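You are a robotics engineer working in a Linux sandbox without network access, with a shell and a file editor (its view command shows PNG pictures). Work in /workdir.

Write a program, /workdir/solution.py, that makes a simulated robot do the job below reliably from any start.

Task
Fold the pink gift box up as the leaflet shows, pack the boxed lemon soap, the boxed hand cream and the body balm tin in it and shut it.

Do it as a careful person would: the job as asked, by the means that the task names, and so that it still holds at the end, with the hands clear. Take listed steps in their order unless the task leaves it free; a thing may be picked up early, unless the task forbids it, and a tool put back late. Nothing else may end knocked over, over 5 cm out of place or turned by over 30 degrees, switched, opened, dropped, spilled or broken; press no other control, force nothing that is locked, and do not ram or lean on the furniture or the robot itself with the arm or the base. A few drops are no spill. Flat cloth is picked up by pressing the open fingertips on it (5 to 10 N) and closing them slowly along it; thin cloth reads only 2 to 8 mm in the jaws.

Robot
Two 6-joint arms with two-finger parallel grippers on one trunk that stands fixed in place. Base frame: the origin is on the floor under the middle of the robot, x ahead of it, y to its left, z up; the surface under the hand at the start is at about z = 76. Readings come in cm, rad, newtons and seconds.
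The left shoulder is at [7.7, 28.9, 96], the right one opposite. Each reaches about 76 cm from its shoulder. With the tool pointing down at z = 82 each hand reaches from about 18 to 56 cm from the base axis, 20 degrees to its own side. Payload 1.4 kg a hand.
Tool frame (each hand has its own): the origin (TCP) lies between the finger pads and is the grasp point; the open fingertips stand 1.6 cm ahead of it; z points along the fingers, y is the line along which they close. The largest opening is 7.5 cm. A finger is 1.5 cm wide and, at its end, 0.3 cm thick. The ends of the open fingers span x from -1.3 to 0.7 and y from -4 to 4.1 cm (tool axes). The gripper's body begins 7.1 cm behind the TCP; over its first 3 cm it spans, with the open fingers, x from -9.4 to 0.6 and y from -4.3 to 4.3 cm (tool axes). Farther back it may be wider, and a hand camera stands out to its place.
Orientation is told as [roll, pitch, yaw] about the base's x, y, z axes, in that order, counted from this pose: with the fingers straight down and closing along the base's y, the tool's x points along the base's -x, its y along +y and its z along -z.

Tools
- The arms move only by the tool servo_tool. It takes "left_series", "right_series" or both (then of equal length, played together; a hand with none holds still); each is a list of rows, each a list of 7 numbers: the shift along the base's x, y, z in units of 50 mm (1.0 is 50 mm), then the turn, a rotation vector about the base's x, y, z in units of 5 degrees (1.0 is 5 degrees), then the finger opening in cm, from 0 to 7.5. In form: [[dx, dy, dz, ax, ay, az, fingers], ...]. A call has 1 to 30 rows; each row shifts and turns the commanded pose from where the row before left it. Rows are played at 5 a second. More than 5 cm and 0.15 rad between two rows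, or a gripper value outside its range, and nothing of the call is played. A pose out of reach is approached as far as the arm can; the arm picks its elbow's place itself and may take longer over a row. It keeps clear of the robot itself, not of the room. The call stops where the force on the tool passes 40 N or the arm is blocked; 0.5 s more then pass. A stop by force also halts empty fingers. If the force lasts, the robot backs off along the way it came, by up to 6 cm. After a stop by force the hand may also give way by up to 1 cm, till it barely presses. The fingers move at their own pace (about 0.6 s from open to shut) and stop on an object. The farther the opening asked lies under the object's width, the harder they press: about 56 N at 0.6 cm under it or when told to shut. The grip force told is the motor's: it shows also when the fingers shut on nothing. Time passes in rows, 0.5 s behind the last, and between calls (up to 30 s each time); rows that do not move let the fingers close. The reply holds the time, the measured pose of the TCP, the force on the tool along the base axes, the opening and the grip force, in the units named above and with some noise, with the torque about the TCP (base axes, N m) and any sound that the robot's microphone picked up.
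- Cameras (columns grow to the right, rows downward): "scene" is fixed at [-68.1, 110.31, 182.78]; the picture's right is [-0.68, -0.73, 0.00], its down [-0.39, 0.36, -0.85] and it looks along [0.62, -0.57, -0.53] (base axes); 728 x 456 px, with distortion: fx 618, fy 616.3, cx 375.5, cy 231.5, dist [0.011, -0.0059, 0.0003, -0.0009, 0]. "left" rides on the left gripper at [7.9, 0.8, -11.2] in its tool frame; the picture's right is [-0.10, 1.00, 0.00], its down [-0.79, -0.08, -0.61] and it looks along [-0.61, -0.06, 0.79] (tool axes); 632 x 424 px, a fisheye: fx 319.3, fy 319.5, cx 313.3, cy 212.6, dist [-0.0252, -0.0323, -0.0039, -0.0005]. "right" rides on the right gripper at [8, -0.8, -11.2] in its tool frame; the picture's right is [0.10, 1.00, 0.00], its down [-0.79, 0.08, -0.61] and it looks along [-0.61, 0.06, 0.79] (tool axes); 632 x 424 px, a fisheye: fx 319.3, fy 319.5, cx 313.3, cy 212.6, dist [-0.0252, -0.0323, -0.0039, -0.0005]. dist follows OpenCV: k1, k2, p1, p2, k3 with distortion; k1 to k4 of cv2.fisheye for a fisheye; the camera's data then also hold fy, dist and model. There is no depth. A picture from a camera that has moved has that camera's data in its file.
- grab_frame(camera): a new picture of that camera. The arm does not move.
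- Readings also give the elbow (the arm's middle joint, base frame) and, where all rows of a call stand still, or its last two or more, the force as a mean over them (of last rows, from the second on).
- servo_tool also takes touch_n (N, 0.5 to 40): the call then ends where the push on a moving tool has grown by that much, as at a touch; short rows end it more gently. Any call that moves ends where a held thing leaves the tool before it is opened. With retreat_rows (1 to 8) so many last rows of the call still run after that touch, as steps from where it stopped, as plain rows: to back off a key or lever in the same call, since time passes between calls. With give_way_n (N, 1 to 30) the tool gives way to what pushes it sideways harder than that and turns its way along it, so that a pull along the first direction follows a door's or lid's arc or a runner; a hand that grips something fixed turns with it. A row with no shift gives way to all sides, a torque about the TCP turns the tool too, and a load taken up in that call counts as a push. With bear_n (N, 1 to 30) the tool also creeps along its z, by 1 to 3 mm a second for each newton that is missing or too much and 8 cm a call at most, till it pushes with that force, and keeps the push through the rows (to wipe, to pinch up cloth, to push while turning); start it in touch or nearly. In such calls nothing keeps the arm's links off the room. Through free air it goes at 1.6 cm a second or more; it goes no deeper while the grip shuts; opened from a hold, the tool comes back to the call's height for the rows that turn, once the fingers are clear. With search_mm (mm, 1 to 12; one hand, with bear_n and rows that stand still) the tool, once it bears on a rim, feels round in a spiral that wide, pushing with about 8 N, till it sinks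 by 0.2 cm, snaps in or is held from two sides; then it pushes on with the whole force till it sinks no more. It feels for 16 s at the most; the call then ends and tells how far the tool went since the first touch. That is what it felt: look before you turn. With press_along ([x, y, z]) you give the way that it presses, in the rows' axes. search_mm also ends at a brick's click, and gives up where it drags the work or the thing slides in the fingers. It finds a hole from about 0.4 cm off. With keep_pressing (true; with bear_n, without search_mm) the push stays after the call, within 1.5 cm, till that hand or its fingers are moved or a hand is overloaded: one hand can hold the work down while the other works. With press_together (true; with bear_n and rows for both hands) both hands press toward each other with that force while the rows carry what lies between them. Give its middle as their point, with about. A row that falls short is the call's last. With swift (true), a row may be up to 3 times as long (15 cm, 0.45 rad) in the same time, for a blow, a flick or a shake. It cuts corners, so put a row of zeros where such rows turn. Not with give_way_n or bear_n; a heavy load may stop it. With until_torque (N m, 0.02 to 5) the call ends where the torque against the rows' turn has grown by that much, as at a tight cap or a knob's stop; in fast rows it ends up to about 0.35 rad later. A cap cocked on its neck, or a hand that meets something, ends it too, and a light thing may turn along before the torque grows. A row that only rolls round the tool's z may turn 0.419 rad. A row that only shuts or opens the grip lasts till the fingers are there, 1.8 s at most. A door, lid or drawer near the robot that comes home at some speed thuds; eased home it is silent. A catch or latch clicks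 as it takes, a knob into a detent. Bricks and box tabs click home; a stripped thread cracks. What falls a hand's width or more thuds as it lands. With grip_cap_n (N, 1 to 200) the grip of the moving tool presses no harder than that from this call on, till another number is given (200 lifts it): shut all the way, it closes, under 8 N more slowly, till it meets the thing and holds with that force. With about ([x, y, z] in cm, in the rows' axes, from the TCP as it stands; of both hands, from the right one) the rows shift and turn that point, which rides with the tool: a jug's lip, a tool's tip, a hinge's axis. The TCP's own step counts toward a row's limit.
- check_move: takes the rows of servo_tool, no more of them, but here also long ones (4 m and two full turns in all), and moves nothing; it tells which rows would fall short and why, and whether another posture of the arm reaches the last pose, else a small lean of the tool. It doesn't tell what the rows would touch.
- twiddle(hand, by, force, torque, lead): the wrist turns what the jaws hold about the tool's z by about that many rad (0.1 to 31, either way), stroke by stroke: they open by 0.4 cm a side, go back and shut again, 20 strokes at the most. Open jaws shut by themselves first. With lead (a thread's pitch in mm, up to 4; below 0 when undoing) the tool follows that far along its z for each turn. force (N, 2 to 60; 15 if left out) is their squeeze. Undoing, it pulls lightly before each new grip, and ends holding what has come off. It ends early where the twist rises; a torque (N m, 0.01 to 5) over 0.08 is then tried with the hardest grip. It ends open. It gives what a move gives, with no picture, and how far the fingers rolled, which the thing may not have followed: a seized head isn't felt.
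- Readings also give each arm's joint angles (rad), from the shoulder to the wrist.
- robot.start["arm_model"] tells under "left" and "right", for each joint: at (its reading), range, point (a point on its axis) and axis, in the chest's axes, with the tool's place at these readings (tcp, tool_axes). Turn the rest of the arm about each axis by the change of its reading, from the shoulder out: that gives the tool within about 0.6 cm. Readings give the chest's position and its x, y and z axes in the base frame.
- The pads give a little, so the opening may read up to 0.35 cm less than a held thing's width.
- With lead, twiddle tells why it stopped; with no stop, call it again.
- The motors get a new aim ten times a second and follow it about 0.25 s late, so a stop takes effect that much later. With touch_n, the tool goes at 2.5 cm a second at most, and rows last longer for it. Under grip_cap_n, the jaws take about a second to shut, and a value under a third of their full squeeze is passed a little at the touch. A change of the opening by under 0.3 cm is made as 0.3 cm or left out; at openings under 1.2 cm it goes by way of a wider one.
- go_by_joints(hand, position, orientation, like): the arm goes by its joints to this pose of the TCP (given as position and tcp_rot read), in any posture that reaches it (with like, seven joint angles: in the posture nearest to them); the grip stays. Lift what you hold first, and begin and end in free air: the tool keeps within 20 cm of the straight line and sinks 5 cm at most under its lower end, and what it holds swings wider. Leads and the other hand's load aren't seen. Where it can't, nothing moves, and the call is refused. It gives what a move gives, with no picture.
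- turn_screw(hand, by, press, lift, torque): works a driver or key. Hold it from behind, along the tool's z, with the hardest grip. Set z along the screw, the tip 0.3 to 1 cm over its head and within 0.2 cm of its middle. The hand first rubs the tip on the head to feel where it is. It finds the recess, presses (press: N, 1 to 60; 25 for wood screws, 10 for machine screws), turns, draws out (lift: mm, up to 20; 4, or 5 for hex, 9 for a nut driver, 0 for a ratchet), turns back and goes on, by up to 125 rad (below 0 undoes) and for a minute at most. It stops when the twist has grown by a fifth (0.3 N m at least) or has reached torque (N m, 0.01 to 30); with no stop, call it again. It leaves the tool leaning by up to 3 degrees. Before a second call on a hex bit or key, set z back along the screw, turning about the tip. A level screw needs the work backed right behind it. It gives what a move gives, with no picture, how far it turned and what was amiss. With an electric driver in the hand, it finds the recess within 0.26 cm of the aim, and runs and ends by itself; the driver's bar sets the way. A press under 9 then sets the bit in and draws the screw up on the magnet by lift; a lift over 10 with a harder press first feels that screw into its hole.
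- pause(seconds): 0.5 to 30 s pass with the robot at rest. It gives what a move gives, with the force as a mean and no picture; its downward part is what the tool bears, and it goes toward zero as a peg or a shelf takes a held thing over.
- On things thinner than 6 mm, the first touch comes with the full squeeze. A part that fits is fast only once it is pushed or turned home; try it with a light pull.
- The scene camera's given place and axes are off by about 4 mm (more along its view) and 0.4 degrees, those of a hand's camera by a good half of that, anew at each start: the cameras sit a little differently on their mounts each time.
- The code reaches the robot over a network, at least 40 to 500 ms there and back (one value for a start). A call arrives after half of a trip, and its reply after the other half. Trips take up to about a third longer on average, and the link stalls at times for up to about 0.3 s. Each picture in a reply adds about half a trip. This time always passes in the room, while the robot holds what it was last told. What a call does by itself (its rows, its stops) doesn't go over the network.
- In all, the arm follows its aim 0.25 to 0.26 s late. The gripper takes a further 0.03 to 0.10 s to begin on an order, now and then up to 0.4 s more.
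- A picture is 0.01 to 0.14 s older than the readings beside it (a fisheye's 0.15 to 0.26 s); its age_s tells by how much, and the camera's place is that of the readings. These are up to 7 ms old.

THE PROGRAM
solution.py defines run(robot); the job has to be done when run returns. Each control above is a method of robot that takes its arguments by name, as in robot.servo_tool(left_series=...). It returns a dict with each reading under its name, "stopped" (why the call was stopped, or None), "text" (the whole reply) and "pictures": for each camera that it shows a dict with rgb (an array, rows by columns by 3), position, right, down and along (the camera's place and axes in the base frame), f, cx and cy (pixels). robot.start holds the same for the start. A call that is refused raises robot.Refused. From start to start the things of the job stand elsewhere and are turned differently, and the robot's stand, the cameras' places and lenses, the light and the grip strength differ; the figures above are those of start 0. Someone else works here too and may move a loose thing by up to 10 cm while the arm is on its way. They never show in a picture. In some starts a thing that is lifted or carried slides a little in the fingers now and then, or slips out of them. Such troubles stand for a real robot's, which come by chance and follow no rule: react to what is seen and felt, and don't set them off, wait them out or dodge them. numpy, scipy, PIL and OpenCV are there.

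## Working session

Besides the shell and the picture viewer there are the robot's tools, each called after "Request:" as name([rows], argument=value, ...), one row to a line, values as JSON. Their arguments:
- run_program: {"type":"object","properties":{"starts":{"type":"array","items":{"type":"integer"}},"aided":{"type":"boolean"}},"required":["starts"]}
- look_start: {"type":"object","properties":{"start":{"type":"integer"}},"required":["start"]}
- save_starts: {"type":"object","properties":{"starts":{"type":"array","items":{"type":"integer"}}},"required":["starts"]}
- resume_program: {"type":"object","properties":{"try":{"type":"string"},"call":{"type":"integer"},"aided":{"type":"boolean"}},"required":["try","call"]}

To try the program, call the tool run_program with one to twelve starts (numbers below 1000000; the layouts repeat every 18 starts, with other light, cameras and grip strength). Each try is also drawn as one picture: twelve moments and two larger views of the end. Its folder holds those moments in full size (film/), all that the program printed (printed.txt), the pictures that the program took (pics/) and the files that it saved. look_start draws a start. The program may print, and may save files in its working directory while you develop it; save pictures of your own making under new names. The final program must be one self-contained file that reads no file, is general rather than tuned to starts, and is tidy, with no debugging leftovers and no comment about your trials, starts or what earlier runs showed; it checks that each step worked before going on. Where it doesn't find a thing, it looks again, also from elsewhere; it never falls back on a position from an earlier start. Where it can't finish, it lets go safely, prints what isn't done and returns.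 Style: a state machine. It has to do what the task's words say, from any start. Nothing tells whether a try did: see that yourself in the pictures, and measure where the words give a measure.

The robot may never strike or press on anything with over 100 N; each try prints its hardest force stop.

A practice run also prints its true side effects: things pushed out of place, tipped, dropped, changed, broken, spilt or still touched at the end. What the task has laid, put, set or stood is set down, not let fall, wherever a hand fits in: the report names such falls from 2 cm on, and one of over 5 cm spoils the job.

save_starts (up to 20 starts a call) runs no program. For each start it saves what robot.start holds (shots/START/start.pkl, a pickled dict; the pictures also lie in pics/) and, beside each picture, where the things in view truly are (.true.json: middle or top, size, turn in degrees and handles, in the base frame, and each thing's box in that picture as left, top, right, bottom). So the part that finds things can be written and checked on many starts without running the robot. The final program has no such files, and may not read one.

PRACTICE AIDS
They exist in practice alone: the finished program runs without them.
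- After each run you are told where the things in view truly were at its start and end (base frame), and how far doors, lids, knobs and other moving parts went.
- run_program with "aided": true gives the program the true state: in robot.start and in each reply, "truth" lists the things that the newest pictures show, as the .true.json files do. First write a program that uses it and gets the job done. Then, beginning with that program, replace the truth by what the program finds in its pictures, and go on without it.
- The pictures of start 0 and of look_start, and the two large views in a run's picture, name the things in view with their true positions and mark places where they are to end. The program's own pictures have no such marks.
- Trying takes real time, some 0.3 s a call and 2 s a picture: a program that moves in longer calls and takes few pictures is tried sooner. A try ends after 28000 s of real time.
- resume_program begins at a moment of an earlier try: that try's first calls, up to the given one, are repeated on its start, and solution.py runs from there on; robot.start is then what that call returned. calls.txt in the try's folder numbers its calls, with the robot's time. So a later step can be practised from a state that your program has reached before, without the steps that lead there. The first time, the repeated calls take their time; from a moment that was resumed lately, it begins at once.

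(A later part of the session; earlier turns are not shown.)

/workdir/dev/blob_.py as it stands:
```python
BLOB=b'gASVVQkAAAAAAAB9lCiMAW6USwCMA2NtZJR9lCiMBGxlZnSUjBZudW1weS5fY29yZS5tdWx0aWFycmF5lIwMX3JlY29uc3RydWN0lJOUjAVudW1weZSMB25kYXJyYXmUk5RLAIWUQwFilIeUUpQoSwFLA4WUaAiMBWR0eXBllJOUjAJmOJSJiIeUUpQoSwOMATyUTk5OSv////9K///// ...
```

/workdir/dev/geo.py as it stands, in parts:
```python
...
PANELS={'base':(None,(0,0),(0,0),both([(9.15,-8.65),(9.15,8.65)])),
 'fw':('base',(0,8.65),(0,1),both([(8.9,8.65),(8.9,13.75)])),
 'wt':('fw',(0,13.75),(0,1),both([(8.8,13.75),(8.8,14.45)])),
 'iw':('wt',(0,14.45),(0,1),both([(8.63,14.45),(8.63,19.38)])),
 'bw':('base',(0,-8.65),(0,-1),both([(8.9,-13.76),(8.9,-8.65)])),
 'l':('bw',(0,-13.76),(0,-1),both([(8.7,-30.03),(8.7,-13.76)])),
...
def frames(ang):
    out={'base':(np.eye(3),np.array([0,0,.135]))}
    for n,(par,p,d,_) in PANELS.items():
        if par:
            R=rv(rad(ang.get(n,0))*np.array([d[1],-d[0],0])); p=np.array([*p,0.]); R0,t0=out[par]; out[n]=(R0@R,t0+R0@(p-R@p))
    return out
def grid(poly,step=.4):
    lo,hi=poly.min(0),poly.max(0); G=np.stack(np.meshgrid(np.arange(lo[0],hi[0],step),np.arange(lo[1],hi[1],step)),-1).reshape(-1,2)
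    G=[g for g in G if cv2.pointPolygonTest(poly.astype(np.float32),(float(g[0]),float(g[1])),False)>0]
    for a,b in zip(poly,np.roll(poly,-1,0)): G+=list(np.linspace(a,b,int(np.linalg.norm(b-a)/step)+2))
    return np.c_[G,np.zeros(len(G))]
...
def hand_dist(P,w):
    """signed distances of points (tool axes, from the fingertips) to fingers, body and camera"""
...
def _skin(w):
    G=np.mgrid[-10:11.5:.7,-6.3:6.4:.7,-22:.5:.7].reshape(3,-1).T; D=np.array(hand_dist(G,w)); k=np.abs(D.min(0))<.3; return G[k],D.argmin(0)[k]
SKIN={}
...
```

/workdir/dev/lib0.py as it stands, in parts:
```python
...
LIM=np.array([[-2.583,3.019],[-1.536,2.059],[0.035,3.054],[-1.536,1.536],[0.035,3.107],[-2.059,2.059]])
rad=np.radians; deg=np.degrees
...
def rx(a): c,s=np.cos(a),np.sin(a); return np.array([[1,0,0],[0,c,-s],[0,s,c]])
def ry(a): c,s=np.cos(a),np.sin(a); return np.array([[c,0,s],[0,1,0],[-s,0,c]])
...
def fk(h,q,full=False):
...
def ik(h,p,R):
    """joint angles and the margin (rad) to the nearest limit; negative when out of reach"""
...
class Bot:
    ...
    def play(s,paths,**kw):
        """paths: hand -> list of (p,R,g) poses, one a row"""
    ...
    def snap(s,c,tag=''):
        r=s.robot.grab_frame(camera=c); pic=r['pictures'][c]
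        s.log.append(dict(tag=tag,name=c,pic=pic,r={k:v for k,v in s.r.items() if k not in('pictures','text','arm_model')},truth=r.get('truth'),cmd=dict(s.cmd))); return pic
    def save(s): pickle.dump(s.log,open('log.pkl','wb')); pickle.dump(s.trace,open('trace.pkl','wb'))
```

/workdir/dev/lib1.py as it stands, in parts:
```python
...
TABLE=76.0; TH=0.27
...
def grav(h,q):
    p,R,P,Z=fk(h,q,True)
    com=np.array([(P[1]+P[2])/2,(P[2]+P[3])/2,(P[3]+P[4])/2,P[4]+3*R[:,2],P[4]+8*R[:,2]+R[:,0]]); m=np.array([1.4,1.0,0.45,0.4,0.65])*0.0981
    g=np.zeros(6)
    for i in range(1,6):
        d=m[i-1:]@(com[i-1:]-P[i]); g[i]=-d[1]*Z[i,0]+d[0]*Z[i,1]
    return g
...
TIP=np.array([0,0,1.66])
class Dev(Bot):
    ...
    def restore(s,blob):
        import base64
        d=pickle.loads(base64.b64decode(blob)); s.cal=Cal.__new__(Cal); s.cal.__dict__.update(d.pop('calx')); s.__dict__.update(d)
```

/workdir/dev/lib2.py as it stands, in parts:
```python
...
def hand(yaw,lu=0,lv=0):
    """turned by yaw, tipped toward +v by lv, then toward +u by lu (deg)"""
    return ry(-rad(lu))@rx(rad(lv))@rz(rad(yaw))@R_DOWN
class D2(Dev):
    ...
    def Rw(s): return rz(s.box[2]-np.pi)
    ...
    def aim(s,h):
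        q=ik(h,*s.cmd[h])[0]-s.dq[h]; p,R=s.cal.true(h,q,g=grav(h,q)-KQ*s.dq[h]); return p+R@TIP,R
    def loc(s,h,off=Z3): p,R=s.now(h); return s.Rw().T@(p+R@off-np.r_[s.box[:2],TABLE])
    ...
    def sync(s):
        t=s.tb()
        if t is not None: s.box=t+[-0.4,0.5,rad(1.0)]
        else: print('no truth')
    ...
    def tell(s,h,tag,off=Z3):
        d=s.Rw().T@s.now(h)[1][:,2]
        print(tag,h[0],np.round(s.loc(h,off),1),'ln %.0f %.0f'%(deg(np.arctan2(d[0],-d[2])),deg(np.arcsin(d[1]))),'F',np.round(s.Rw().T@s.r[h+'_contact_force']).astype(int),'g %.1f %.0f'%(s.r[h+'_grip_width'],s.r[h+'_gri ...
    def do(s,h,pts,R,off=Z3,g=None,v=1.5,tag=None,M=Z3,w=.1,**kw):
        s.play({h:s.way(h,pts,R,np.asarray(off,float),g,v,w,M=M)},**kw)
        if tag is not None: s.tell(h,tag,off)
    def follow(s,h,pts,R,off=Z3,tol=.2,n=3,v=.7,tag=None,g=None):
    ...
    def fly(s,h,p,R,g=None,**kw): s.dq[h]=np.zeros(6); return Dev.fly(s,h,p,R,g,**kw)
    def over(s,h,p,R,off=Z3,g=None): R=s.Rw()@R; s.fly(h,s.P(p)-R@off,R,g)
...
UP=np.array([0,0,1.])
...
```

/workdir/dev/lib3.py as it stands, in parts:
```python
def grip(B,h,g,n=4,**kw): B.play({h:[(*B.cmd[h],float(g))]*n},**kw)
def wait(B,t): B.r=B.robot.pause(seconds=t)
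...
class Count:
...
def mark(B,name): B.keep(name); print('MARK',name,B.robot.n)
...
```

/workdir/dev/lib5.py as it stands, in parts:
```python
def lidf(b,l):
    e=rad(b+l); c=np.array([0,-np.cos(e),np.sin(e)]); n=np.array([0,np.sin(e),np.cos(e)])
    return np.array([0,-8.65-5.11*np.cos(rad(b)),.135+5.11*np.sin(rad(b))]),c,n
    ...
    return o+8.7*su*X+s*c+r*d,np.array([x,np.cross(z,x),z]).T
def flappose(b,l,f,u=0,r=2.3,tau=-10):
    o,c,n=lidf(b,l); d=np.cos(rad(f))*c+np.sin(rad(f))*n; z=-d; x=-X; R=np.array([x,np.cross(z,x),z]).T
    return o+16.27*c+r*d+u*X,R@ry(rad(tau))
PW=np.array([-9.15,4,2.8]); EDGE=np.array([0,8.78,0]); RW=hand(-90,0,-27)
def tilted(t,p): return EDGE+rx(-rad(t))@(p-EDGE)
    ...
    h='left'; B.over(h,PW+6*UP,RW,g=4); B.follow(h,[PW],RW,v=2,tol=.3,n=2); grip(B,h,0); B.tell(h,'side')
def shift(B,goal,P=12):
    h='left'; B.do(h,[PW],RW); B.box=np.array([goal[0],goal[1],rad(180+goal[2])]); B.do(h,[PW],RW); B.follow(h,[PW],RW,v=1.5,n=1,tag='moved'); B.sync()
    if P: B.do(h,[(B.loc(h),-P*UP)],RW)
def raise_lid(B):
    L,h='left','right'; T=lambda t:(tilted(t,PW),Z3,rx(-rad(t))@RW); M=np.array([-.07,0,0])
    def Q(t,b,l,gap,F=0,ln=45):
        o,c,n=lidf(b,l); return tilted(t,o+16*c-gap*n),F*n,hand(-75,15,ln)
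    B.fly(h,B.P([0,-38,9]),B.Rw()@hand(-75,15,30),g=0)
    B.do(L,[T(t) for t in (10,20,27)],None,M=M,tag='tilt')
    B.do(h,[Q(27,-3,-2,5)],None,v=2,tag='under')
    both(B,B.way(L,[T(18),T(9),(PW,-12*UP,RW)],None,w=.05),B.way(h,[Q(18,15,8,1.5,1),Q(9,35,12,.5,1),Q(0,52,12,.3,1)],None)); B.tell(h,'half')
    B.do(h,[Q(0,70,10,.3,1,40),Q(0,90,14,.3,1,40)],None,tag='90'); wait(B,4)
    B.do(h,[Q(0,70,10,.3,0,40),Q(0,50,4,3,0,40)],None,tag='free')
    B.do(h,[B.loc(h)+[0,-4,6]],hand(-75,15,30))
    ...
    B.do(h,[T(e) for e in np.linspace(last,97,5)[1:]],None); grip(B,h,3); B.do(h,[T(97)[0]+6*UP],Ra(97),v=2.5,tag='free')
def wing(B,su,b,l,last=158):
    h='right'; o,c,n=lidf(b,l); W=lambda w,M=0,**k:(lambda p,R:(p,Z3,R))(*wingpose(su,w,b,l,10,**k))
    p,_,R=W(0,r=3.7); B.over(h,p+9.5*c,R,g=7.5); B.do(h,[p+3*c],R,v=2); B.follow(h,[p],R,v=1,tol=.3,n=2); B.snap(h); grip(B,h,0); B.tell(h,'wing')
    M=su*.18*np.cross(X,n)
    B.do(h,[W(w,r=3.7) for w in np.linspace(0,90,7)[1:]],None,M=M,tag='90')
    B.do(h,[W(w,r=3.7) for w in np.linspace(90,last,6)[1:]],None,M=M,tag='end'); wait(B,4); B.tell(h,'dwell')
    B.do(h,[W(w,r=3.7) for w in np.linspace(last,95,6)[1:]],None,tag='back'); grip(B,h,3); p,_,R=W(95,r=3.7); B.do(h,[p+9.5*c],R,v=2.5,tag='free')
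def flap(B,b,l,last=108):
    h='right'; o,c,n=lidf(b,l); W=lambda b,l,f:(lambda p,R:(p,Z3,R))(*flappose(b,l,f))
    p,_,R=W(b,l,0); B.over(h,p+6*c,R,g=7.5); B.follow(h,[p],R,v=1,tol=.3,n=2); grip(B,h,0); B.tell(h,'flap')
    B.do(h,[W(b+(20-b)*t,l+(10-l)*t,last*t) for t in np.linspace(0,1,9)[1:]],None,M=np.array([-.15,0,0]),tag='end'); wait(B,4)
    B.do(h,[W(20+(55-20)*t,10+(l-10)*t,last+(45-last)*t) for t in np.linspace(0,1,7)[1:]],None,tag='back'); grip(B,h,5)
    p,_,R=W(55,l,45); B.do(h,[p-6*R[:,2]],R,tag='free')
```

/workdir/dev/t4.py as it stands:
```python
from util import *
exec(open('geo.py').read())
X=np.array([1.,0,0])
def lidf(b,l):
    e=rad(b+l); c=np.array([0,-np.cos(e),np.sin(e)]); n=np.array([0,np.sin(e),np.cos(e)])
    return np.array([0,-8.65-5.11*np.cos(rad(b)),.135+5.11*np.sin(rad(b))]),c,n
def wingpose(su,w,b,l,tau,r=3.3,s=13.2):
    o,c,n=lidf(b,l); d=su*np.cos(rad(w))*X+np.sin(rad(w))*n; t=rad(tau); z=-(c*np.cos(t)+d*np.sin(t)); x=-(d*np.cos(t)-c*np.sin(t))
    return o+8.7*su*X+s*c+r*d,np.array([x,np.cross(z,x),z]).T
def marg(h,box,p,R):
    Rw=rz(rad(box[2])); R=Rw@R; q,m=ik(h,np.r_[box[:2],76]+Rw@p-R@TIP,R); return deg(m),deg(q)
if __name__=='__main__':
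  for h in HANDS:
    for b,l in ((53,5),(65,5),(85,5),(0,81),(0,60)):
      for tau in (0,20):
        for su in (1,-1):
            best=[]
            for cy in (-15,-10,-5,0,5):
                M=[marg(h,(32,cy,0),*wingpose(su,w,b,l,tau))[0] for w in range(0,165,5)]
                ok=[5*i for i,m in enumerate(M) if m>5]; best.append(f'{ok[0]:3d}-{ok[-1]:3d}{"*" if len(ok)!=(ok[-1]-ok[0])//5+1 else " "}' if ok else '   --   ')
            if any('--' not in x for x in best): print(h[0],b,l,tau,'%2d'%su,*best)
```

Request:
resume_program(try="047_start5", call=382, aided=true)

```text
start 5: the program crashed; ended at 849 s after 16 calls; force stops 0; side effects: gb box right dust is still touched; gb box right side is still touched; picture: runs/048_start5/film.png
truly, at the start (base frame, cm): pink gift box middle [35.7, -5.3, 76.1], turned -178.0 degrees; boxed lemon soap middle [58.9, 0.0, 78.3], turned -98.0 degrees; pink gift box inside top [35.7, -5.4, 76.3], turned -178.0 degrees; boxed hand cream middle [56.5, -13.8, 78.3], turned -98.0 degrees; body balm tin middle [54.4, -26.2, 78.2], turned -100.0 degrees; pink gift box right front ear middle [23.5, 5.5, 76.1], turned to -0.0 degrees (shut 90.0, open 0.0); pink gift box back wall middle [36.2, -16.5, 76.1], turned to -0.0 degrees (shut 90.0, open 0.0); pink gift box lid middle [36.6, -27.2, 76.1], turned to 0.0 degrees (shut 90.0, open 0.0); pink gift box front wall middle [35.2, 6.0, 76.1], turned to -0.0 degrees (shut 90.0, open 0.0); pink gift box wall top middle [35.1, 8.8, 76.1], turned to -0.0 degrees (shut 90.0, open 0.0); pink gift box right side middle [24.0, -5.8, 76.1], turned to 0.0 degrees (shut 90.0, open 0.0); pink gift box right lid wing middle [26.0, -28.0, 76.1], turned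 to 0.0 degrees (shut 90.0, open 0.0); pink gift box right back ear middle [24.5, -16.9, 76.1], turned to 0.0 degrees (shut 90.0, open 0.0); pink gift box inner wall middle [35.0, 11.7, 76.1], turned to -0.0 degrees (shut 90.0, open 0.0); pink gift box left lid wing middle [47.3, -27.0, 76.1], turned to 0.0 degrees (shut 90.0, open 0.0); pink gift box left back ear middle [47.9, -15.9, 76.1], turned to 0.0 degrees (shut 90.0, open 0.0)
truly, at the end (base frame, cm): pink gift box middle [33.4, -0.5, 76.2], turned 167.0 degrees; boxed lemon soap middle [58.9, 0.0, 78.3], turned -98.0 degrees; pink gift box inside top [33.4, -0.6, 76.3], turned 167.0 degrees; boxed hand cream middle [56.5, -13.8, 78.3], turned -98.0 degrees; body balm tin middle [54.4, -26.2, 78.2], turned -100.0 degrees; pink gift box right front ear middle [29.3, 9.1, 78.7], turned to 89.6 degrees (shut 90.0, open 0.0); pink gift box right side middle [24.5, 1.6, 78.7], turned to 90.1 degrees (shut 90.0, open 0.0); pink gift box inner wall middle [35.2, 7.3, 78.8], turned to 95.1 degrees (shut 90.0, open 0.0); pink gift box wall top middle [35.3, 7.7, 81.3], turned to 84.0 degrees (shut 90.0, open 0.0); pink gift box front wall middle [35.4, 8.0, 78.7], turned to 89.5 degrees (shut 90.0, open 0.0); pink gift box lid flap middle [27.3, -27.1, 90.5], turned to 1.3 degrees (shut 90.0, open 0.0); pink gift box right back ear middle [25.4, -7.3, 78.7], turned to 86.1 degrees (shut 90.0, open 0.0); pink gift box left front ear middle [41.4, 6.2, 78.8], turned to 89.6 degrees (shut 90.0, open 0.0); pink gift box back wall middle [31.0, -10.9, 77.7], turned to 37.8 degrees (shut 90.0, open 0.0); pink gift box left side middle [42.4, -2.6, 78.7], turned to 88.9 degrees (shut 90.0, open 0.0); pink gift box left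 back ear middle [37.7, -10.3, 78.8], turned to 84.9 degrees (shut 90.0, open 0.0)
truly, parts that move: pink gift box right front ear turns from 90 (shut) to 0 (open) degrees: -0 at the start, -0 to 90 on the way, 89.6 at the end; pink gift box back wall turns from 90 (shut) to 0 (open) degrees: -0 at the start, -2 to 37.8 on the way, 37.8 at the end; pink gift box lid turns from 90 (shut) to 0 (open) degrees: 0 at the start, -0.8 to 13.2 on the way, -0.3 at the end; pink gift box front wall turns from 90 (shut) to 0 (open) degrees: -0 at the start, -0 to 90.5 on the way, 89.5 at the end; pink gift box wall top turns from 90 (shut) to 0 (open) degrees: -0 at the start, -0 to 84.2 on the way, 84 at the end; pink gift box right side turns from 90 (shut) to 0 (open) degrees: 0 at the start, 0 to 90.8 on the way, 90.1 at the end; pink gift box right lid wing turns from 90 (shut) to 0 (open) degrees: 0 at the start, 0 to 0.2 on the way, 0.2 at the end; pink gift box right back ear turns from 90 (shut) to 0 (open) degrees: 0 at the start, 0 to 109.5 on the way, 86.1 at the end
tilt l [-9.   5.9  4.4] ln -1 -54 F [1 0 3] g 0.2 57 Ffe=90 Fs=89 Nbe=85 Nfe=90 Ns=91 bw=-2 fw=90 iw=95 wt=84 |33.5,-6.4,179,t27
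under r [ -0.1 -28.4  11.2] ln 15 45 F [ 1 -2  0] g 0.0 44 Ffe=90 Nbe=85 Nfe=90 Ns=91 fw=90 iw=95 wt=84 |33.5,-6.4,179,t27
half r [ -0.1 -19.4  18.3] ln 15 45 F [ 0 -2  0] g 0.0 43 Ffe=90 Nbe=87 Nfe=90 Ns=90 fw=90 iw=95 l=13 lf=1 wt=84 |34.0,-7.3,180,t1
90 r [-0.  -5.1 20.9] ln 14 41 F [ 2 -2 -1] g 0.0 44 Ffe=90 Nbe=90 Nfe=90 Ns=90 fw=90 iw=95 l=13 lf=1 wt=84 |34.0,-7.3,180,t0
free r [ -0.1 -23.7  15.4] ln 15 40 F [-1  0  0] g 0.0 44 Ffe=90 Nbe=87 Nfe=90 Ns=90 fw=90 iw=95 l=1 lf=1 wt=84 |34.0,-7.3,180,t0
MARK s9 393
37.8 -0.3
moved1 l [-9.   4.1  2.7] ln 0 -27 F [0 0 1] g 0.2 58 Fbe=85 Ffe=90 Fs=89 Nbe=86 Nfe=90 Ns=90 bw=38 fw=90 iw=95 lf=1 wt=84 |33.5,-0.5,167,t0
REACH right [ 14.59 -27.45  93.09] [-101.    -17.73  152.72   98.8    77.82   94.76] -0.18836493782764263
Traceback (most recent call last):
  File "solution.py", line 487, in run
    shift(B,[33,0,-12]); wing(B,-1,b,l); mark(B,'s10'); B.snap('left'); b,l=lidnow(B)
                         ~~~~^^^^^^^^^^
  File "solution.py", line 467, in wing
    p,_,R=W(0,r=3.7); B.over(h,p+9.5*c,R,g=7.5); B.do(h,[p+3*c],R,v=2); B.follow(h,[p],R,v=1,tol=.3,n=2); B.snap(h); grip(B,h,0); B.tell(h,'wing')
                      ~~~~~~^^^^^^^^^^^^^^^^^^^
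  File "solution.py", line 299, in over
    def over(s,h,p,R,off=Z3,g=None): R=s.Rw()@R; s.fly(h,s.P(p)-R@off,R,g)
                                                 ~~~~~^^^^^^^^^^^^^^^^^^^^
  File "solution.py", line 298, in fly
    def fly(s,h,p,R,g=None,**kw): s.dq[h]=np.zeros(6); return Dev.fly(s,h,p,R,g,**kw)
                                                              ~~~~~~~^^^^^^^^^^^^^^^^
  File "solution.py", line 219, in fly
    def fly(s,h,p,R,g=None,**kw): return s.play({h:s.flight(h,p,R,g)},**kw)
                                                   ~~~~~~~~^^^^^^^^^
  File "solution.py", line 212, in flight
    if m<0.01: print('REACH',h,p,deg(q1),m); raise RuntimeError('reach')
                                             ^^^^^^^^^^^^^^^^^^^^^^^^^^^
RuntimeError: reach
```

```bash
cd /workdir; cut -c1-170 $(ls -d runs/* | tail -1)/printed.txt | sed 's/Ffe=90 //; s/Nfe=90 //; s/fw=90 //; s/iw=9. //; s/wt=8. //' | head -20
```

```text
tilt l [-9.   5.9  4.4] ln -1 -54 F [1 0 3] g 0.2 57 Fs=89 Nbe=85 Ns=91 bw=-2 |33.5,-6.4,179,t27
under r [ -0.1 -28.4  11.2] ln 15 45 F [ 1 -2  0] g 0.0 44 Nbe=85 Ns=91 |33.5,-6.4,179,t27
half r [ -0.1 -19.4  18.3] ln 15 45 F [ 0 -2  0] g 0.0 43 Nbe=87 Ns=90 l=13 lf=1 |34.0,-7.3,180,t1
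90 r [-0.  -5.1 20.9] ln 14 41 F [ 2 -2 -1] g 0.0 44 Nbe=90 Ns=90 l=13 lf=1 |34.0,-7.3,180,t0
free r [ -0.1 -23.7  15.4] ln 15 40 F [-1  0  0] g 0.0 44 Nbe=87 Ns=90 l=1 lf=1 |34.0,-7.3,180,t0
MARK s9 393
37.8 -0.3
moved1 l [-9.   4.1  2.7] ln 0 -27 F [0 0 1] g 0.2 58 Fbe=85 Fs=89 Nbe=86 Ns=90 bw=38 lf=1 |33.5,-0.5,167,t0
REACH right [ 14.59 -27.45  93.09] [-101.    -17.73  152.72   98.8    77.82   94.76] -0.18836493782764263
Traceback (most recent call last):
  File "solution.py", line 487, in run
    shift(B,[33,0,-12]); wing(B,-1,b,l); mark(B,'s10'); B.snap('left'); b,l=lidnow(B)
                         ~~~~^^^^^^^^^^
  File "solution.py", line 467, in wing
    p,_,R=W(0,r=3.7); B.over(h,p+9.5*c,R,g=7.5); B.do(h,[p+3*c],R,v=2); B.follow(h,[p],R,v=1,tol=.3,n=2); B.snap(h); grip(B,h,0); B.tell(h,'wing')
                      ~~~~~~^^^^^^^^^^^^^^^^^^^
```

```bash
cd /workdir/dev; cat > t9.py <<'E'
from t4 import *
EDGE=np.array([0,8.78,0])
def wp(su,w,b,tau,t,back=0):
    p,R=wingpose(su,w,b,0,tau,3.7); p=p-back*R[:,2]; T=rx(-rad(t)); return EDGE+T@(p-EDGE),T@R
for t in (0,15,25):
  for su in (-1,1):
    res=[]
    for cy in (-8,-4,0,4):
      for yaw in (0,-10,-20,-30):
        for tau in (0,10,20,30):
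            b=38+t/5; box=(33,cy,yaw)
            m0=min(marg('right',box,*wp(su,0,b,tau,t,k))[0] for k in (0,4))
            m1=max((min(marg('right',box,*wp(su,w,b+(b1-b)*min(1,w/60),tau,t))[0] for w in (20,45,90,125,160)),b1) for b1 in (40,50,60,70))
            res.append((round(min(m0,m1[0])),cy,yaw,tau,m1[1]))
    print(t,su,sorted(res,reverse=True)[:9])
E
python3 t9.py
```

```text
0 -1 [(28, 4, -30, 30, 50), (22, 4, -30, 20, 50), (22, 0, -30, 30, 40), (19, 0, -30, 20, 60), (16, -4, -30, 30, 50), (14, 4, -20, 30, 50), (13, 4, -30, 10, 60), (13, -4, -30, 20, 60), (12, 0, -20, 30, 50)]
0 1 [(35, 4, -30, 10, 60), (32, 4, -30, 0, 70), (28, 0, -30, 10, 60), (25, 0, -30, 0, 70), (24, 4, -30, 20, 60), (19, 4, -20, 10, 70), (19, -4, -30, 10, 70), (16, 4, -20, 0, 70), (16, 0, -20, 10, 70)]
15 -1 [(33, 4, -30, 0, 40), (29, 4, -20, 0, 40), (28, 4, -20, 10, 40), (28, 4, -30, 10, 40), (25, 0, -30, 0, 40), (24, 4, -10, 10, 40), (22, 4, -20, 20, 40), (21, 4, -30, 20, 40), (21, 0, -20, 0, 40)]
15 1 [(30, 4, -30, 0, 50), (23, 0, -30, 0, 50), (21, 4, -30, 10, 40), (17, -4, -30, 0, 60), (15, 0, -30, 10, 40), (14, 4, -20, 0, 50), (13, 0, -20, 0, 60), (12, 4, -20, 10, 40), (12, -8, -30, 0, 60)]
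25 -1 [(17, 4, -30, 0, 40), (16, 4, -20, 0, 40), (15, 4, -20, 10, 40), (15, 0, -30, 0, 40), (14, 4, -10, 0, 40), (13, 4, -30, 10, 40), (13, 0, -20, 0, 40), (12, 0, -20, 10, 40), (11, 4, -10, 10, 40)]
25 1 [(13, 4, -30, 0, 40), (11, 0, -30, 0, 40), (8, -4, -30, 0, 40), (7, 4, -20, 0, 40), (5, 0, -20, 0, 40), (5, -8, -30, 0, 50), (4, 4, -30, 10, 40), (2, -4, -20, 0, 50), (1, 0, -30, 10, 40)]
```

```bash
cd /workdir/dev; python3 - <<'E'
s=open('lib5.py').read()
a=s.index('def shift'); b=s.index('def raise_lid')
s=s[:a]+'''def shift(B,goal,t=0,P=12):
    h='left'; p,R=tilted(t,PW),rx(-rad(t))@RW; B.do(h,[p],R); B.box=np.array([goal[0],goal[1],rad(180+goal[2])]); B.do(h,[p],R); B.follow(h,[p],R,v=1.5,n=1,tag='moved')
    tb=[x for x in B.r['truth'] if x['name']=='pink gift box']
    if tb:
        B.sync(); B.box[:2]-=(B.Rw()@tilted(t,Z3))[:2]
    B.t=t
    if P and not t: B.do(h,[(B.loc(h),-P*UP)],RW)
'''+s[b:]
a=s.index('def wing(B'); b=s.index('def flap(B')
s=s[:a]+'''def wing(B,su,b,l,last=158,b1=None,tau=5):
    h='right'; T=rx(-rad(B.t)); o,c,n=lidf(b,l); b1=b1 or b
    def W(w): p,R=wingpose(su,w,np.interp(w,[0,60],[b,b1]),l,tau,3.7); return tilted(B.t,p),Z3,T@R
    p,_,R=W(0); c=-R[:,2]; B.over(h,p+8*c,R,g=7.5); B.do(h,[p+3*c],R,v=2); B.follow(h,[p],R,v=1,tol=.3,n=2); B.snap(h); grip(B,h,0); B.tell(h,'wing')
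    M=T@(su*.18*np.cross(X,n))
    B.do(h,[W(w) for w in np.linspace(0,90,7)[1:]],None,M=M,tag='90')
    B.do(h,[W(w) for w in np.linspace(90,last,6)[1:]],None,M=M,tag='end'); wait(B,4); B.snap(h); B.tell(h,'dwell'); b1=b
    B.do(h,[W(w) for w in np.linspace(last,95,6)[1:]],None,tag='back'); grip(B,h,3); p,_,R=W(95); B.do(h,[p-8*R[:,2]],R,v=2.5,tag='free')
'''+s[b:]
s=s.replace("20+(55-20)*t,10+(l-10)*t","20+(b-20)*t,10+(l-10)*t").replace("W(55,l,45)","W(b,l,45)")
open('lib5.py','w').write(s)
E
cat > e30.py <<'E'
def lidnow(B):
    T={t['name'][14:]:t['now'] for t in B.r['truth']+(B.log[-1]['truth'] or []) if 'now' in t}; return T.get('back wall',39),T.get('lid',0)
def run(robot):
    B=D2(Count(robot,393)); B.restore(BLOB); h='left'
    shift(B,[33,1,-25],15); B.snap('left'); b,l=lidnow(B); print(b,l)
    wing(B,-1,b,l); mark(B,'s10'); B.snap('left'); b,l=lidnow(B); print(b,l)
    wing(B,1,b,l,b1=48); mark(B,'s11'); B.snap('left')
    shift(B,[33,-4,-5]); B.snap('left'); b,l=lidnow(B); print(b,l); flap(B,b,l); mark(B,'s12'); B.snap('left'); B.save()
E
python3 blob.py 48 s9; ./mk.sh lib0.py lib1.py lib2.py lib3.py lib4.py lib5.py blob_.py e30.py && python3 mock.py
```

```text
built
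mock ok 32 calls
```

Request:
resume_program(try="048_start5", call=393, aided=true)

```text
start 5: the program crashed; ended at 923 s after 38 calls; force stops 0; side effects: gb box right side is still touched; picture: runs/049_start5/film.png
truly, at the start (base frame, cm): pink gift box middle [35.7, -5.3, 76.1], turned -178.0 degrees; boxed lemon soap middle [58.9, 0.0, 78.3], turned -98.0 degrees; pink gift box inside top [35.7, -5.4, 76.3], turned -178.0 degrees; boxed hand cream middle [56.5, -13.8, 78.3], turned -98.0 degrees; body balm tin middle [54.4, -26.2, 78.2], turned -100.0 degrees; pink gift box right front ear middle [23.5, 5.5, 76.1], turned to -0.0 degrees (shut 90.0, open 0.0); pink gift box back wall middle [36.2, -16.5, 76.1], turned to -0.0 degrees (shut 90.0, open 0.0); pink gift box lid middle [36.6, -27.2, 76.1], turned to 0.0 degrees (shut 90.0, open 0.0); pink gift box front wall middle [35.2, 6.0, 76.1], turned to -0.0 degrees (shut 90.0, open 0.0); pink gift box wall top middle [35.1, 8.8, 76.1], turned to -0.0 degrees (shut 90.0, open 0.0); pink gift box right side middle [24.0, -5.8, 76.1], turned to 0.0 degrees (shut 90.0, open 0.0); pink gift box right lid wing middle [26.0, -28.0, 76.1], turned to 0.0 degrees (shut 90.0, open 0.0); pink gift box right back ear middle [24.5, -16.9, 76.1], turned to 0.0 degrees (shut 90.0, open 0.0); pink gift box inner wall middle [35.0, 11.7, 76.1], turned to -0.0 degrees (shut 90.0, open 0.0); pink gift box left lid wing middle [47.3, -27.0, 76.1], turned to 0.0 degrees (shut 90.0, open 0.0); pink gift box left back ear middle [47.9, -15.9, 76.1], turned to 0.0 degrees (shut 90.0, open 0.0)
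truly, at the end (base frame, cm): pink gift box middle [33.7, -5.0, 76.1], turned 174.0 degrees; boxed lemon soap middle [58.9, 0.0, 78.3], turned -98.0 degrees; pink gift box inside top [33.7, -5.2, 76.3], turned 174.0 degrees; boxed hand cream middle [56.5, -13.8, 78.3], turned -98.0 degrees; body balm tin middle [54.4, -26.2, 78.2], turned -100.0 degrees; pink gift box right side middle [24.6, -4.1, 78.7], turned to 90.0 degrees (shut 90.0, open 0.0); pink gift box inner wall middle [34.5, 2.9, 78.8], turned to 95.5 degrees (shut 90.0, open 0.0); pink gift box wall top middle [34.5, 3.3, 81.3], turned to 83.6 degrees (shut 90.0, open 0.0); pink gift box front wall middle [34.5, 3.6, 78.7], turned to 89.5 degrees (shut 90.0, open 0.0); pink gift box lid flap middle [30.8, -33.9, 87.7], turned to -8.9 degrees (shut 90.0, open 0.0); pink gift box right back ear middle [26.6, -12.9, 78.7], turned to 86.0 degrees (shut 90.0, open 0.0); pink gift box lid middle [31.7, -24.8, 83.1], turned to -8.8 degrees (shut 90.0, open 0.0); pink gift box right lid wing middle [21.2, -23.8, 83.8], turned to 18.2 degrees (shut 90.0, open 0.0); pink gift box back wall middle [32.6, -15.7, 77.7], turned to 37.3 degrees (shut 90.0, open 0.0); pink gift box left side middle [42.8, -5.9, 78.7], turned to 88.9 degrees (shut 90.0, open 0.0); pink gift box left lid wing middle [40.4, -25.0, 85.0], turned to 90.5 degrees (shut 90.0, open 0.0)
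truly, parts that move: pink gift box right front ear turns from 90 (shut) to 0 (open) degrees: -0 at the start, -0 to 89.6 on the way, 89.6 at the end; pink gift box back wall turns from 90 (shut) to 0 (open) degrees: -0 at the start, -2 to 55.8 on the way, 37.3 at the end; pink gift box lid turns from 90 (shut) to 0 (open) degrees: 0 at the start, -13.8 to 13.2 on the way, -8.8 at the end; pink gift box front wall turns from 90 (shut) to 0 (open) degrees: -0 at the start, -0 to 89.5 on the way, 89.5 at the end; pink gift box wall top turns from 90 (shut) to 0 (open) degrees: -0 at the start, -0 to 84.1 on the way, 83.6 at the end; pink gift box right side turns from 90 (shut) to 0 (open) degrees: 0 at the start, 0 to 90.8 on the way, 90 at the end; pink gift box right lid wing turns from 90 (shut) to 0 (open) degrees: 0 at the start, 0 to 18.2 on the way, 18.2 at the end; pink gift box right back ear turns from 90 (shut) to 0 (open) degrees: 0 at the start, 0 to 90 on the way, 86 at the end
0 iw=96 l=-14 lf=-8 wt=84 |33.8,0.0,153,t13
90 r [  9.1 -16.1  21.7] ln 1 34 F [0 0 0] g 0.2 57 Fbe=86 Ffe=90 Flw=87 Nbe=87 Nfe=90 Ns=90 fw=90 iw=96 l=-9 lf=-8 wt=84 |34.0,0.1,155,t13
end r [  5.7 -17.9  20.5] ln 8 37 F [1 1 1] g 0.2 57 Ffe=90 Flw=155 Nbe=88 Nfe=90 Nlw=16 Ns=91 fw=90 iw=96 l=-9 lf=-21 wt=84 |33.9,0.0,155,t14
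dwell r [  5.7 -17.9  20.4] ln 8 37 F [0 2 0] g 0.2 57 Ffe=90 Flw=155 Nbe=88 Nfe=90 Nlw=16 Ns=91 fw=90 iw=96 l=-9 lf=-21 wt=84 |33.9,0.0,155,t14
back r [  8.5 -20.9  18.3] ln 1 52 F [-1  1 -2] g 0.2 57 Fbe=85 Flw=95 Fs=89 Nbe=86 Ns=90 bw=29 fw=90 iw=96 l=-10 lf=-9 wt=84 |33.6,0.2,154,t13
free r [  8.1 -27.2  23.1] ln -0 52 F [-2  2 -1] g 3.0 0 Fbe=85 Flw=91 Fs=89 Nbe=86 Ns=90 bw=29 fw=90 iw=96 l=-10 lf=-9 wt=84 |33.7,0.3,154,t13
MARK s11 424
moved1 l [-8.8  3.2  3.4] ln 0 -29 F [0 3 5] g 0.2 57 Flw=90 Fs=89 Nbe=86 Nlw=18 Ns=90 bw=37 fw=90 iw=96 l=-9 lf=-9 wt=84 |33.7,-5.1,174,t2
37.3 -8.8
REACH right [ 30.31 -38.78  90.96] [-47.7   37.05  94.89  92.41  39.75 -52.97] -0.0768439725664174
Traceback (most recent call last):
  File "solution.py", line 491, in run
    shift(B,[33,-4,-5]); B.snap('left'); b,l=lidnow(B); print(b,l); flap(B,b,l); mark(B,'s12'); B.snap('left'); B.save()
                                                                    ~~~~^^^^^^^
  File "solution.py", line 479, in flap
    p,_,R=W(b,l,0); B.over(h,p+6*c,R,g=7.5); B.follow(h,[p],R,v=1,tol=.3,n=2); grip(B,h,0); B.tell(h,'flap')
                    ~~~~~~^^^^^^^^^^^^^^^^^
  File "solution.py", line 299, in over
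    def over(s,h,p,R,off=Z3,g=None): R=s.Rw()@R; s.fly(h,s.P(p)-R@off,R,g)
                                                 ~~~~~^^^^^^^^^^^^^^^^^^^^
  File "solution.py", line 298, in fly
    def fly(s,h,p,R,g=None,**kw): s.dq[h]=np.zeros(6); return Dev.fly(s,h,p,R,g,**kw)
                                                              ~~~~~~~^^^^^^^^^^^^^^^^
  File "solution.py", line 219, in fly
    def fly(s,h,p,R,g=None,**kw): return s.play({h:s.flight(h,p,R,g)},**kw)
                                                   ~~~~~~~~^^^^^^^^^
  File "solution.py", line 212, in flight
    if m<0.01: print('REACH',h,p,deg(q1),m); raise RuntimeError('reach')
                                             ^^^^^^^^^^^^^^^^^^^^^^^^^^^
RuntimeError: reach
```

```bash
cd /workdir; cat > dev/pr.sh <<'E'
#!/bin/bash
cut -c1-170 $(ls -d /workdir/runs/* | tail -1)/printed.txt | sed 's/Ffe=9. //; s/Nfe=9. //; s/fw=9. //; s/iw=9. //; s/wt=8. //; s/[FN]s=[89]. //g; s/[FN]be=[89]. //g' | head -${1:-30}
E
chmod +x dev/pr.sh; dev/pr.sh 14
```

```text
moved1 l [-9.3  4.9  3.7] ln -0 -42 F [-1 -1 -1] g 0.2 57 bw=38 lf=1 |33.5,0.9,154,t15
37.8 0
wing r [-12.3 -19.1  19.3] ln 6 37 F [-1  1  1] g 0.0 43 Nlw=16 bw=30 l=-13 lf=-8 |33.9,-0.2,153,t13
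90 r [ -8.8 -16.3  21.3] ln -0 32 F [-1 -1 -2] g 0.0 43 Nlw=16 bw=30 l=-13 lf=-8 |33.9,-0.2,153,t13
end r [ -5.4 -18.1  20.2] ln -6 34 F [1 1 2] g 0.0 42 Flw=-1 Nlw=16 bw=30 l=-13 lf=-8 |33.9,-0.1,153,t13
dwell r [ -5.4 -18.2  20.1] ln -6 34 F [1 1 0] g 0.0 42 Flw=-1 Nlw=16 bw=30 l=-13 lf=-8 |33.8,-0.1,153,t13
back r [ -8.4 -16.4  21.1] ln -1 31 F [ 1  0 -1] g 0.0 43 Nlw=16 bw=30 l=-13 lf=-8 |33.8,0.0,153,t13
free r [ -8.3 -20.5  28. ] ln -0 32 F [-1  0 -2] g 3.0 0 Nlw=16 bw=30 l=-13 lf=-8 |33.8,0.0,153,t13
MARK s10 411
30.0 -12.6
wing r [ 12.4 -22.7  15.3] ln -9 57 F [1 0 0] g 0.2 57 bw=34 l=-14 lf=-8 |33.8,0.0,153,t13
90 r [  9.1 -16.1  21.7] ln 1 34 F [0 0 0] g 0.2 57 Flw=87 l=-9 lf=-8 |34.0,0.1,155,t13
end r [  5.7 -17.9  20.5] ln 8 37 F [1 1 1] g 0.2 57 Flw=155 Nlw=16 l=-9 lf=-21 |33.9,0.0,155,t14
dwell r [  5.7 -17.9  20.4] ln 8 37 F [0 2 0] g 0.2 57 Flw=155 Nlw=16 l=-9 lf=-21 |33.9,0.0,155,t14
```

```bash
cd /workdir/dev; cat > t10.py <<'E'
from t4 import *
EDGE=np.array([0,8.78,0])
def flappose(b,l,f,u=0,r=2.3,tau=0):
    o,c,n=lidf(b,l); d=np.cos(rad(f))*c+np.sin(rad(f))*n; z=-d; x=-X; R=np.array([x,np.cross(z,x),z]).T
    return o+16.27*c+r*d+u*X,R@ry(rad(tau))
def fp(b,f,tau,t,u,back=0):
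    p,R=flappose(b,0,f,u,tau=tau); p=p-back*R[:,2]; T=rx(-rad(t)); return EDGE+T@(p-EDGE),T@R
for t in (0,12):
  for b1 in (30,20,12):
    res=[]
    for cy in (-12,-8,-4,1):
      for yaw in (10,0,-10,-25):
        for tau in (0,-15,-30):
          for u in (0,3):
            box=(33,cy,yaw)
            m0=min(marg('right',box,*fp(38,0,tau,t,u,k))[0] for k in (0,4))
            m1=min(marg('right',box,*fp(38+(b1-38)*k,110*k,tau,t,u))[0] for k in (.25,.5,.75,1))
            res.append((round(min(m0,m1)),cy,yaw,tau,u))
    print(t,b1,sorted(res,reverse=True)[:7],max(r for r in res if r[1:3]==(1,-25)))
E
python3 t10.py
```

```text
0 30 [(31, 1, 0, -30, 3), (30, 1, 10, -30, 3), (30, 1, 10, -30, 0), (30, 1, 0, -30, 0), (30, -4, 0, -30, 3), (30, -4, -10, -30, 3), (27, -4, 0, -30, 0)] (6, 1, -25, -30, 3)
0 20 [(31, 1, 0, -30, 3), (30, 1, 10, -30, 3), (30, 1, 10, -30, 0), (30, 1, 0, -30, 0), (30, -4, 0, -30, 3), (30, -4, -10, -30, 3), (29, 1, -10, -15, 3)] (18, 1, -25, -15, 3)
0 12 [(31, 1, 0, -30, 3), (30, 1, 10, -30, 3), (30, 1, 10, -30, 0), (30, 1, 0, -30, 0), (30, -4, 0, -30, 3), (29, 1, -10, -15, 3), (27, -4, -10, -30, 3)] (20, 1, -25, -15, 3)
12 30 [(23, -4, 10, -30, 3), (23, -4, 0, -30, 3), (22, 1, 10, -30, 3), (22, 1, 10, -30, 0), (22, -4, 10, -30, 0), (22, -8, 0, -30, 3), (17, -4, 0, -30, 0)] (-22, 1, -25, -30, 3)
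12 20 [(31, 1, 10, -30, 3), (31, 1, 10, -30, 0), (30, 1, 0, -30, 3), (30, -4, 0, -30, 3), (25, 1, 0, -30, 0), (25, -4, 10, -30, 3), (25, -4, 0, -30, 0)] (-6, 1, -25, -30, 3)
12 12 [(37, 1, 0, -30, 3), (35, 1, 10, -30, 3), (35, 1, 0, -30, 0), (32, 1, 10, -30, 0), (31, -4, -10, -30, 3), (30, -4, 0, -30, 3), (28, 1, -10, -30, 3)] (7, 1, -25, -30, 3)
```

```bash
cd /workdir/dev; python3 - <<'E'
s=open('lib5.py').read()
s=s.replace("def flappose(b,l,f,u=0,r=2.3,tau=-10)","def flappose(b,l,f,u=2,r=2.3,tau=-25)").replace("B.over(h,p+6*c,R,g=7.5)","B.over(h,p-6*R[:,2],R,g=7.5)")
s=s.replace("b+(20-b)*t,l+(10-l)*t","b+(24-b)*t,l+(5-l)*t").replace("20+(b-20)*t,10+(l-10)*t","24+(b+3-24)*t,5+(l-5)*t").replace("W(b,l,45)","W(b+3,l,55)").replace("(45-last)","(55-last)")
s=s.replace("B.do(h,[p-8*R[:,2]],R,v=2.5,tag='free')","B.do(h,[p-10*R[:,2]],R,v=2.5,tag='free')")
s+='''def high(B,u=0,v=-24,z=31): B.over('right',[u,v,z],hand(60,0,35))
'''
open('lib5.py','w').write(s)
E
cat > e31.py <<'E'
def lidnow(B):
    T={t['name'][14:]:t['now'] for t in B.r['truth']+(B.log[-1]['truth'] or []) if 'now' in t}; return T.get('back wall',39),T.get('lid',0)
def run(robot):
    B=D2(Count(robot,393)); B.restore(BLOB); h='left'
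    B.fly('right',[30,-38,108],hand(0,20,20))
    shift(B,[33,1,-25],15); B.snap('left'); b,l=lidnow(B); print(b,l)
    B.over('right',[0,-30,30],hand(90,0,40)); B.over('right',[-13,-29,29],hand(150,0,40))
    wing(B,-1,b,l); mark(B,'s10'); B.snap('left'); b,l=lidnow(B); print(b,l)
    B.over('right',[4,-30,29],hand(50,0,40))
    wing(B,1,b,l,b1=48); mark(B,'s11'); B.snap('left')
    shift(B,[33,-2,-3]); B.snap('left'); b,l=lidnow(B); print(b,l); flap(B,b,l); mark(B,'s12'); B.snap('left'); B.save()
E
./mk.sh lib0.py lib1.py lib2.py lib3.py lib4.py lib5.py blob_.py e31.py && python3 mock.py
```

```text
built
REACH right [ 30. -38. 108.] [-33.84   2.45  76.49  96.07  62.05 -31.41] -0.14074928807462994Traceback (most recent call last):
  File "/workdir/dev/mock.py", line 34, in <module>
    try: G['run'](m)
         ~~~~~~~~^^^
  File "/workdir/solution.py", line 489, in run
    B.fly('right',[30,-38,108],hand(0,20,20))
    ~~~~~^^^^^^^^^^^^^^^^^^^^^^^^^^^^^^^^^^^^
  File "/workdir/solution.py", line 298, in fly
    def fly(s,h,p,R,g=None,**kw): s.dq[h]=np.zeros(6); return Dev.fly(s,h,p,R,g,**kw)
                                                              ~~~~~~~^^^^^^^^^^^^^^^^
  File "/workdir/solution.py", line 219, in fly
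    def fly(s,h,p,R,g=None,**kw): return s.play({h:s.flight(h,p,R,g)},**kw)
                                                   ~~~~~~~~^^^^^^^^^
  File "/workdir/solution.py", line 212, in flight
    if m<0.01: print('REACH',h,p,deg(q1),m); raise RuntimeError('reach')
                                             ^^^^^^^^^^^^^^^^^^^^^^^^^^^
RuntimeError: reach
```

```bash
cd /workdir/dev; cat > plan.py <<'E'
CG={n:grid(v[3],1.3) for n,v in PANELS.items()}
HULL=np.array([(x,y,-b) for b,xs,ys in ((0,(-.5,.7),(-4,4)),(3,(-2.8,.9),(-4.4,4.4)),(7,(-9.3,1),(-6,6)),(10.8,(-9.4,.7),(-4.4,4.4)),(11.3,(6,10.8),(-2.6,2.6)),(17,(-7.7,3,10.8),(-2.6,2.6))) for x in xs for y in ys])
def seg_dist(P,a,b):
    t=np.clip((P-a)@(b-a)/((b-a)@(b-a)),0,1); return np.linalg.norm(P-a-t[:,None]*(b-a),axis=1)
def world_cloud(B,h):
    F=frames(B.A); P=np.vstack([CG[n]@F[n][0].T+F[n][1] for n in PANELS if n!='base']); t=getattr(B,'t',0)
    P=(EDGE+(P-EDGE)@rx(-rad(t)).T)@B.Rw().T+np.r_[B.box[:2],TABLE]
    o='left' if h=='right' else 'right'; p,R=B.aim(o); S=SKIN.get(0) or SKIN.setdefault(0,_skin(0)); q=ik(o,p-R@TIP,R)[0]; J=fk(o,q,True)[2]
    ball=np.vstack([np.eye(3),-np.eye(3)])*3.5
    arm=np.vstack([np.linspace(J[2],J[3],8),np.linspace(J[3],J[4],3)])
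    plate=np.array([(x,y,z) for x,z in ((16.4,80),(16.4,85),(13,85),(9,85)) for y in np.arange(-42,43,2.)])
    return np.vstack([P,S[0][::12]@R.T+p,(arm[:,None]+ball).reshape(-1,3),plate])
def room(h,q,w,cloud):
    p,R,J,_=fk(h,q,True); tip=p+R@TIP
    return min(np.min(hand_dist((cloud-tip)@R,w)),seg_dist(cloud,J[2],J[3]).min()-3.5,seg_dist(cloud,J[3],J[4]).min()-4,(HULL@R.T+tip)[:,2].min()-TABLE,
        min(seg_dist(HULL@R.T+tip,J[0]-[0,0,12],J[1]).min()-6,seg_dist(HULL@R.T+tip,J[1],J[2]).min()-4))
def route(B,h,p,R,g=None):
    cloud=world_cloud(B,h); w=max(B.g[h],g or 0); a,Ra=B.aim(h); q0=ik(h,a-Ra@TIP,Ra)[0]; q1,m=ik(h,p-R@TIP,R)
    if m<.02: print('REACH',h,p,deg(q1),m); raise RuntimeError('reach')
    r0,r1=room(h,q0,w,cloud),room(h,q1,w,cloud); rng=np.random.default_rng(0); sc=np.array([35,35,30,22,20,8])
    def ok(a,b):
        n=int(np.abs((b-a)*sc).sum()/2)+2
        for t in rng.permutation(np.linspace(0,1,n)):
            q=a+t*(b-a); need=min(2.,r0-.3+.1*np.abs((q-q0)*sc).sum(),r1-.3+.1*np.abs((q-q1)*sc).sum())
            if room(h,q,w,cloud)<need: return False
        return True
    Q=[q0,q1]
    if not ok(q0,q1):
        for k in range(1500):
            n=1+(k>60)*(k%2); s=min(.12+k*.003,.6); V=[np.clip(q0+(q1-q0)*t+rng.normal(0,s,6),LIM[:,0]+.15,LIM[:,1]-.15) for t in np.sort(rng.random(n))]; Q=[q0,*V,q1]
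            if all(ok(a,b) for a,b in zip(Q,Q[1:])): print('via',k,round(r0,1),round(r1,1)); break
        else: raise RuntimeError('no route')
    x=B.cal.x[h]; g=B.g[h] if g is None else g; out=[]
    for a,b in zip(Q,Q[1:]):
        n=int(max(np.abs((b-a)*sc).sum()/4,np.abs(b-a).max()/.14))+1
        out+=[(*fk(h,q-x[:6]-x[6:12]*grav(h,q)),g) for q in np.linspace(a,b,n+1)[1:]]
    B.dq[h]=np.zeros(6); B.play({h:out})
def over2(s,h,p,R,off=Z3,g=None): R=s.Rw()@R; route(s,h,s.P(p)-R@off,R,g)
E
cat > e31.py <<'E'
def lidnow(B):
    T={t['name'][14:]:t['now'] for t in B.r['truth']+(B.log[-1]['truth'] or []) if 'now' in t}; b,l=T.get('back wall',39),T.get('lid',0); B.A.update(bw=b,l=l); return b,l
def run(robot):
    B=D2(Count(robot,393)); B.restore(BLOB); h='left'; D2.over=over2; B.t=0
    B.A=dict(Fs=89,Ns=89,Ffe=90,Nfe=90,Fbe=87,Nbe=87,fw=90,wt=84,iw=96,bw=38)
    route(B,'right',np.array([36,-46,97.]),hand(40,20,10))
    shift(B,[33,1,-25],15); B.snap('left'); b,l=lidnow(B); print(b,l)
    wing(B,-1,b,l); B.A['Nlw']=90; mark(B,'s10'); B.snap('left'); b,l=lidnow(B); print(b,l)
    wing(B,1,b,l,b1=48); B.A['Flw']=90; mark(B,'s11'); B.snap('left'); route(B,'right',np.array([36,-46,97.]),hand(0,20,10))
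    shift(B,[33,-2,-3]); B.snap('left'); b,l=lidnow(B); print(b,l); flap(B,b,l); mark(B,'s12'); B.snap('left'); B.save()
E
./mk.sh lib0.py lib1.py lib2.py lib3.py lib4.py lib5.py geo.py plan.py blob_.py e31.py && time python3 mock.py; grep via /tmp/mock.out
```

```text
built
mock ok 35 calls
via 19 16.7 4.0
via 2 4.6 6.7
real	0m0.709s
user	0m0.835s
sys	0m0.059s
```

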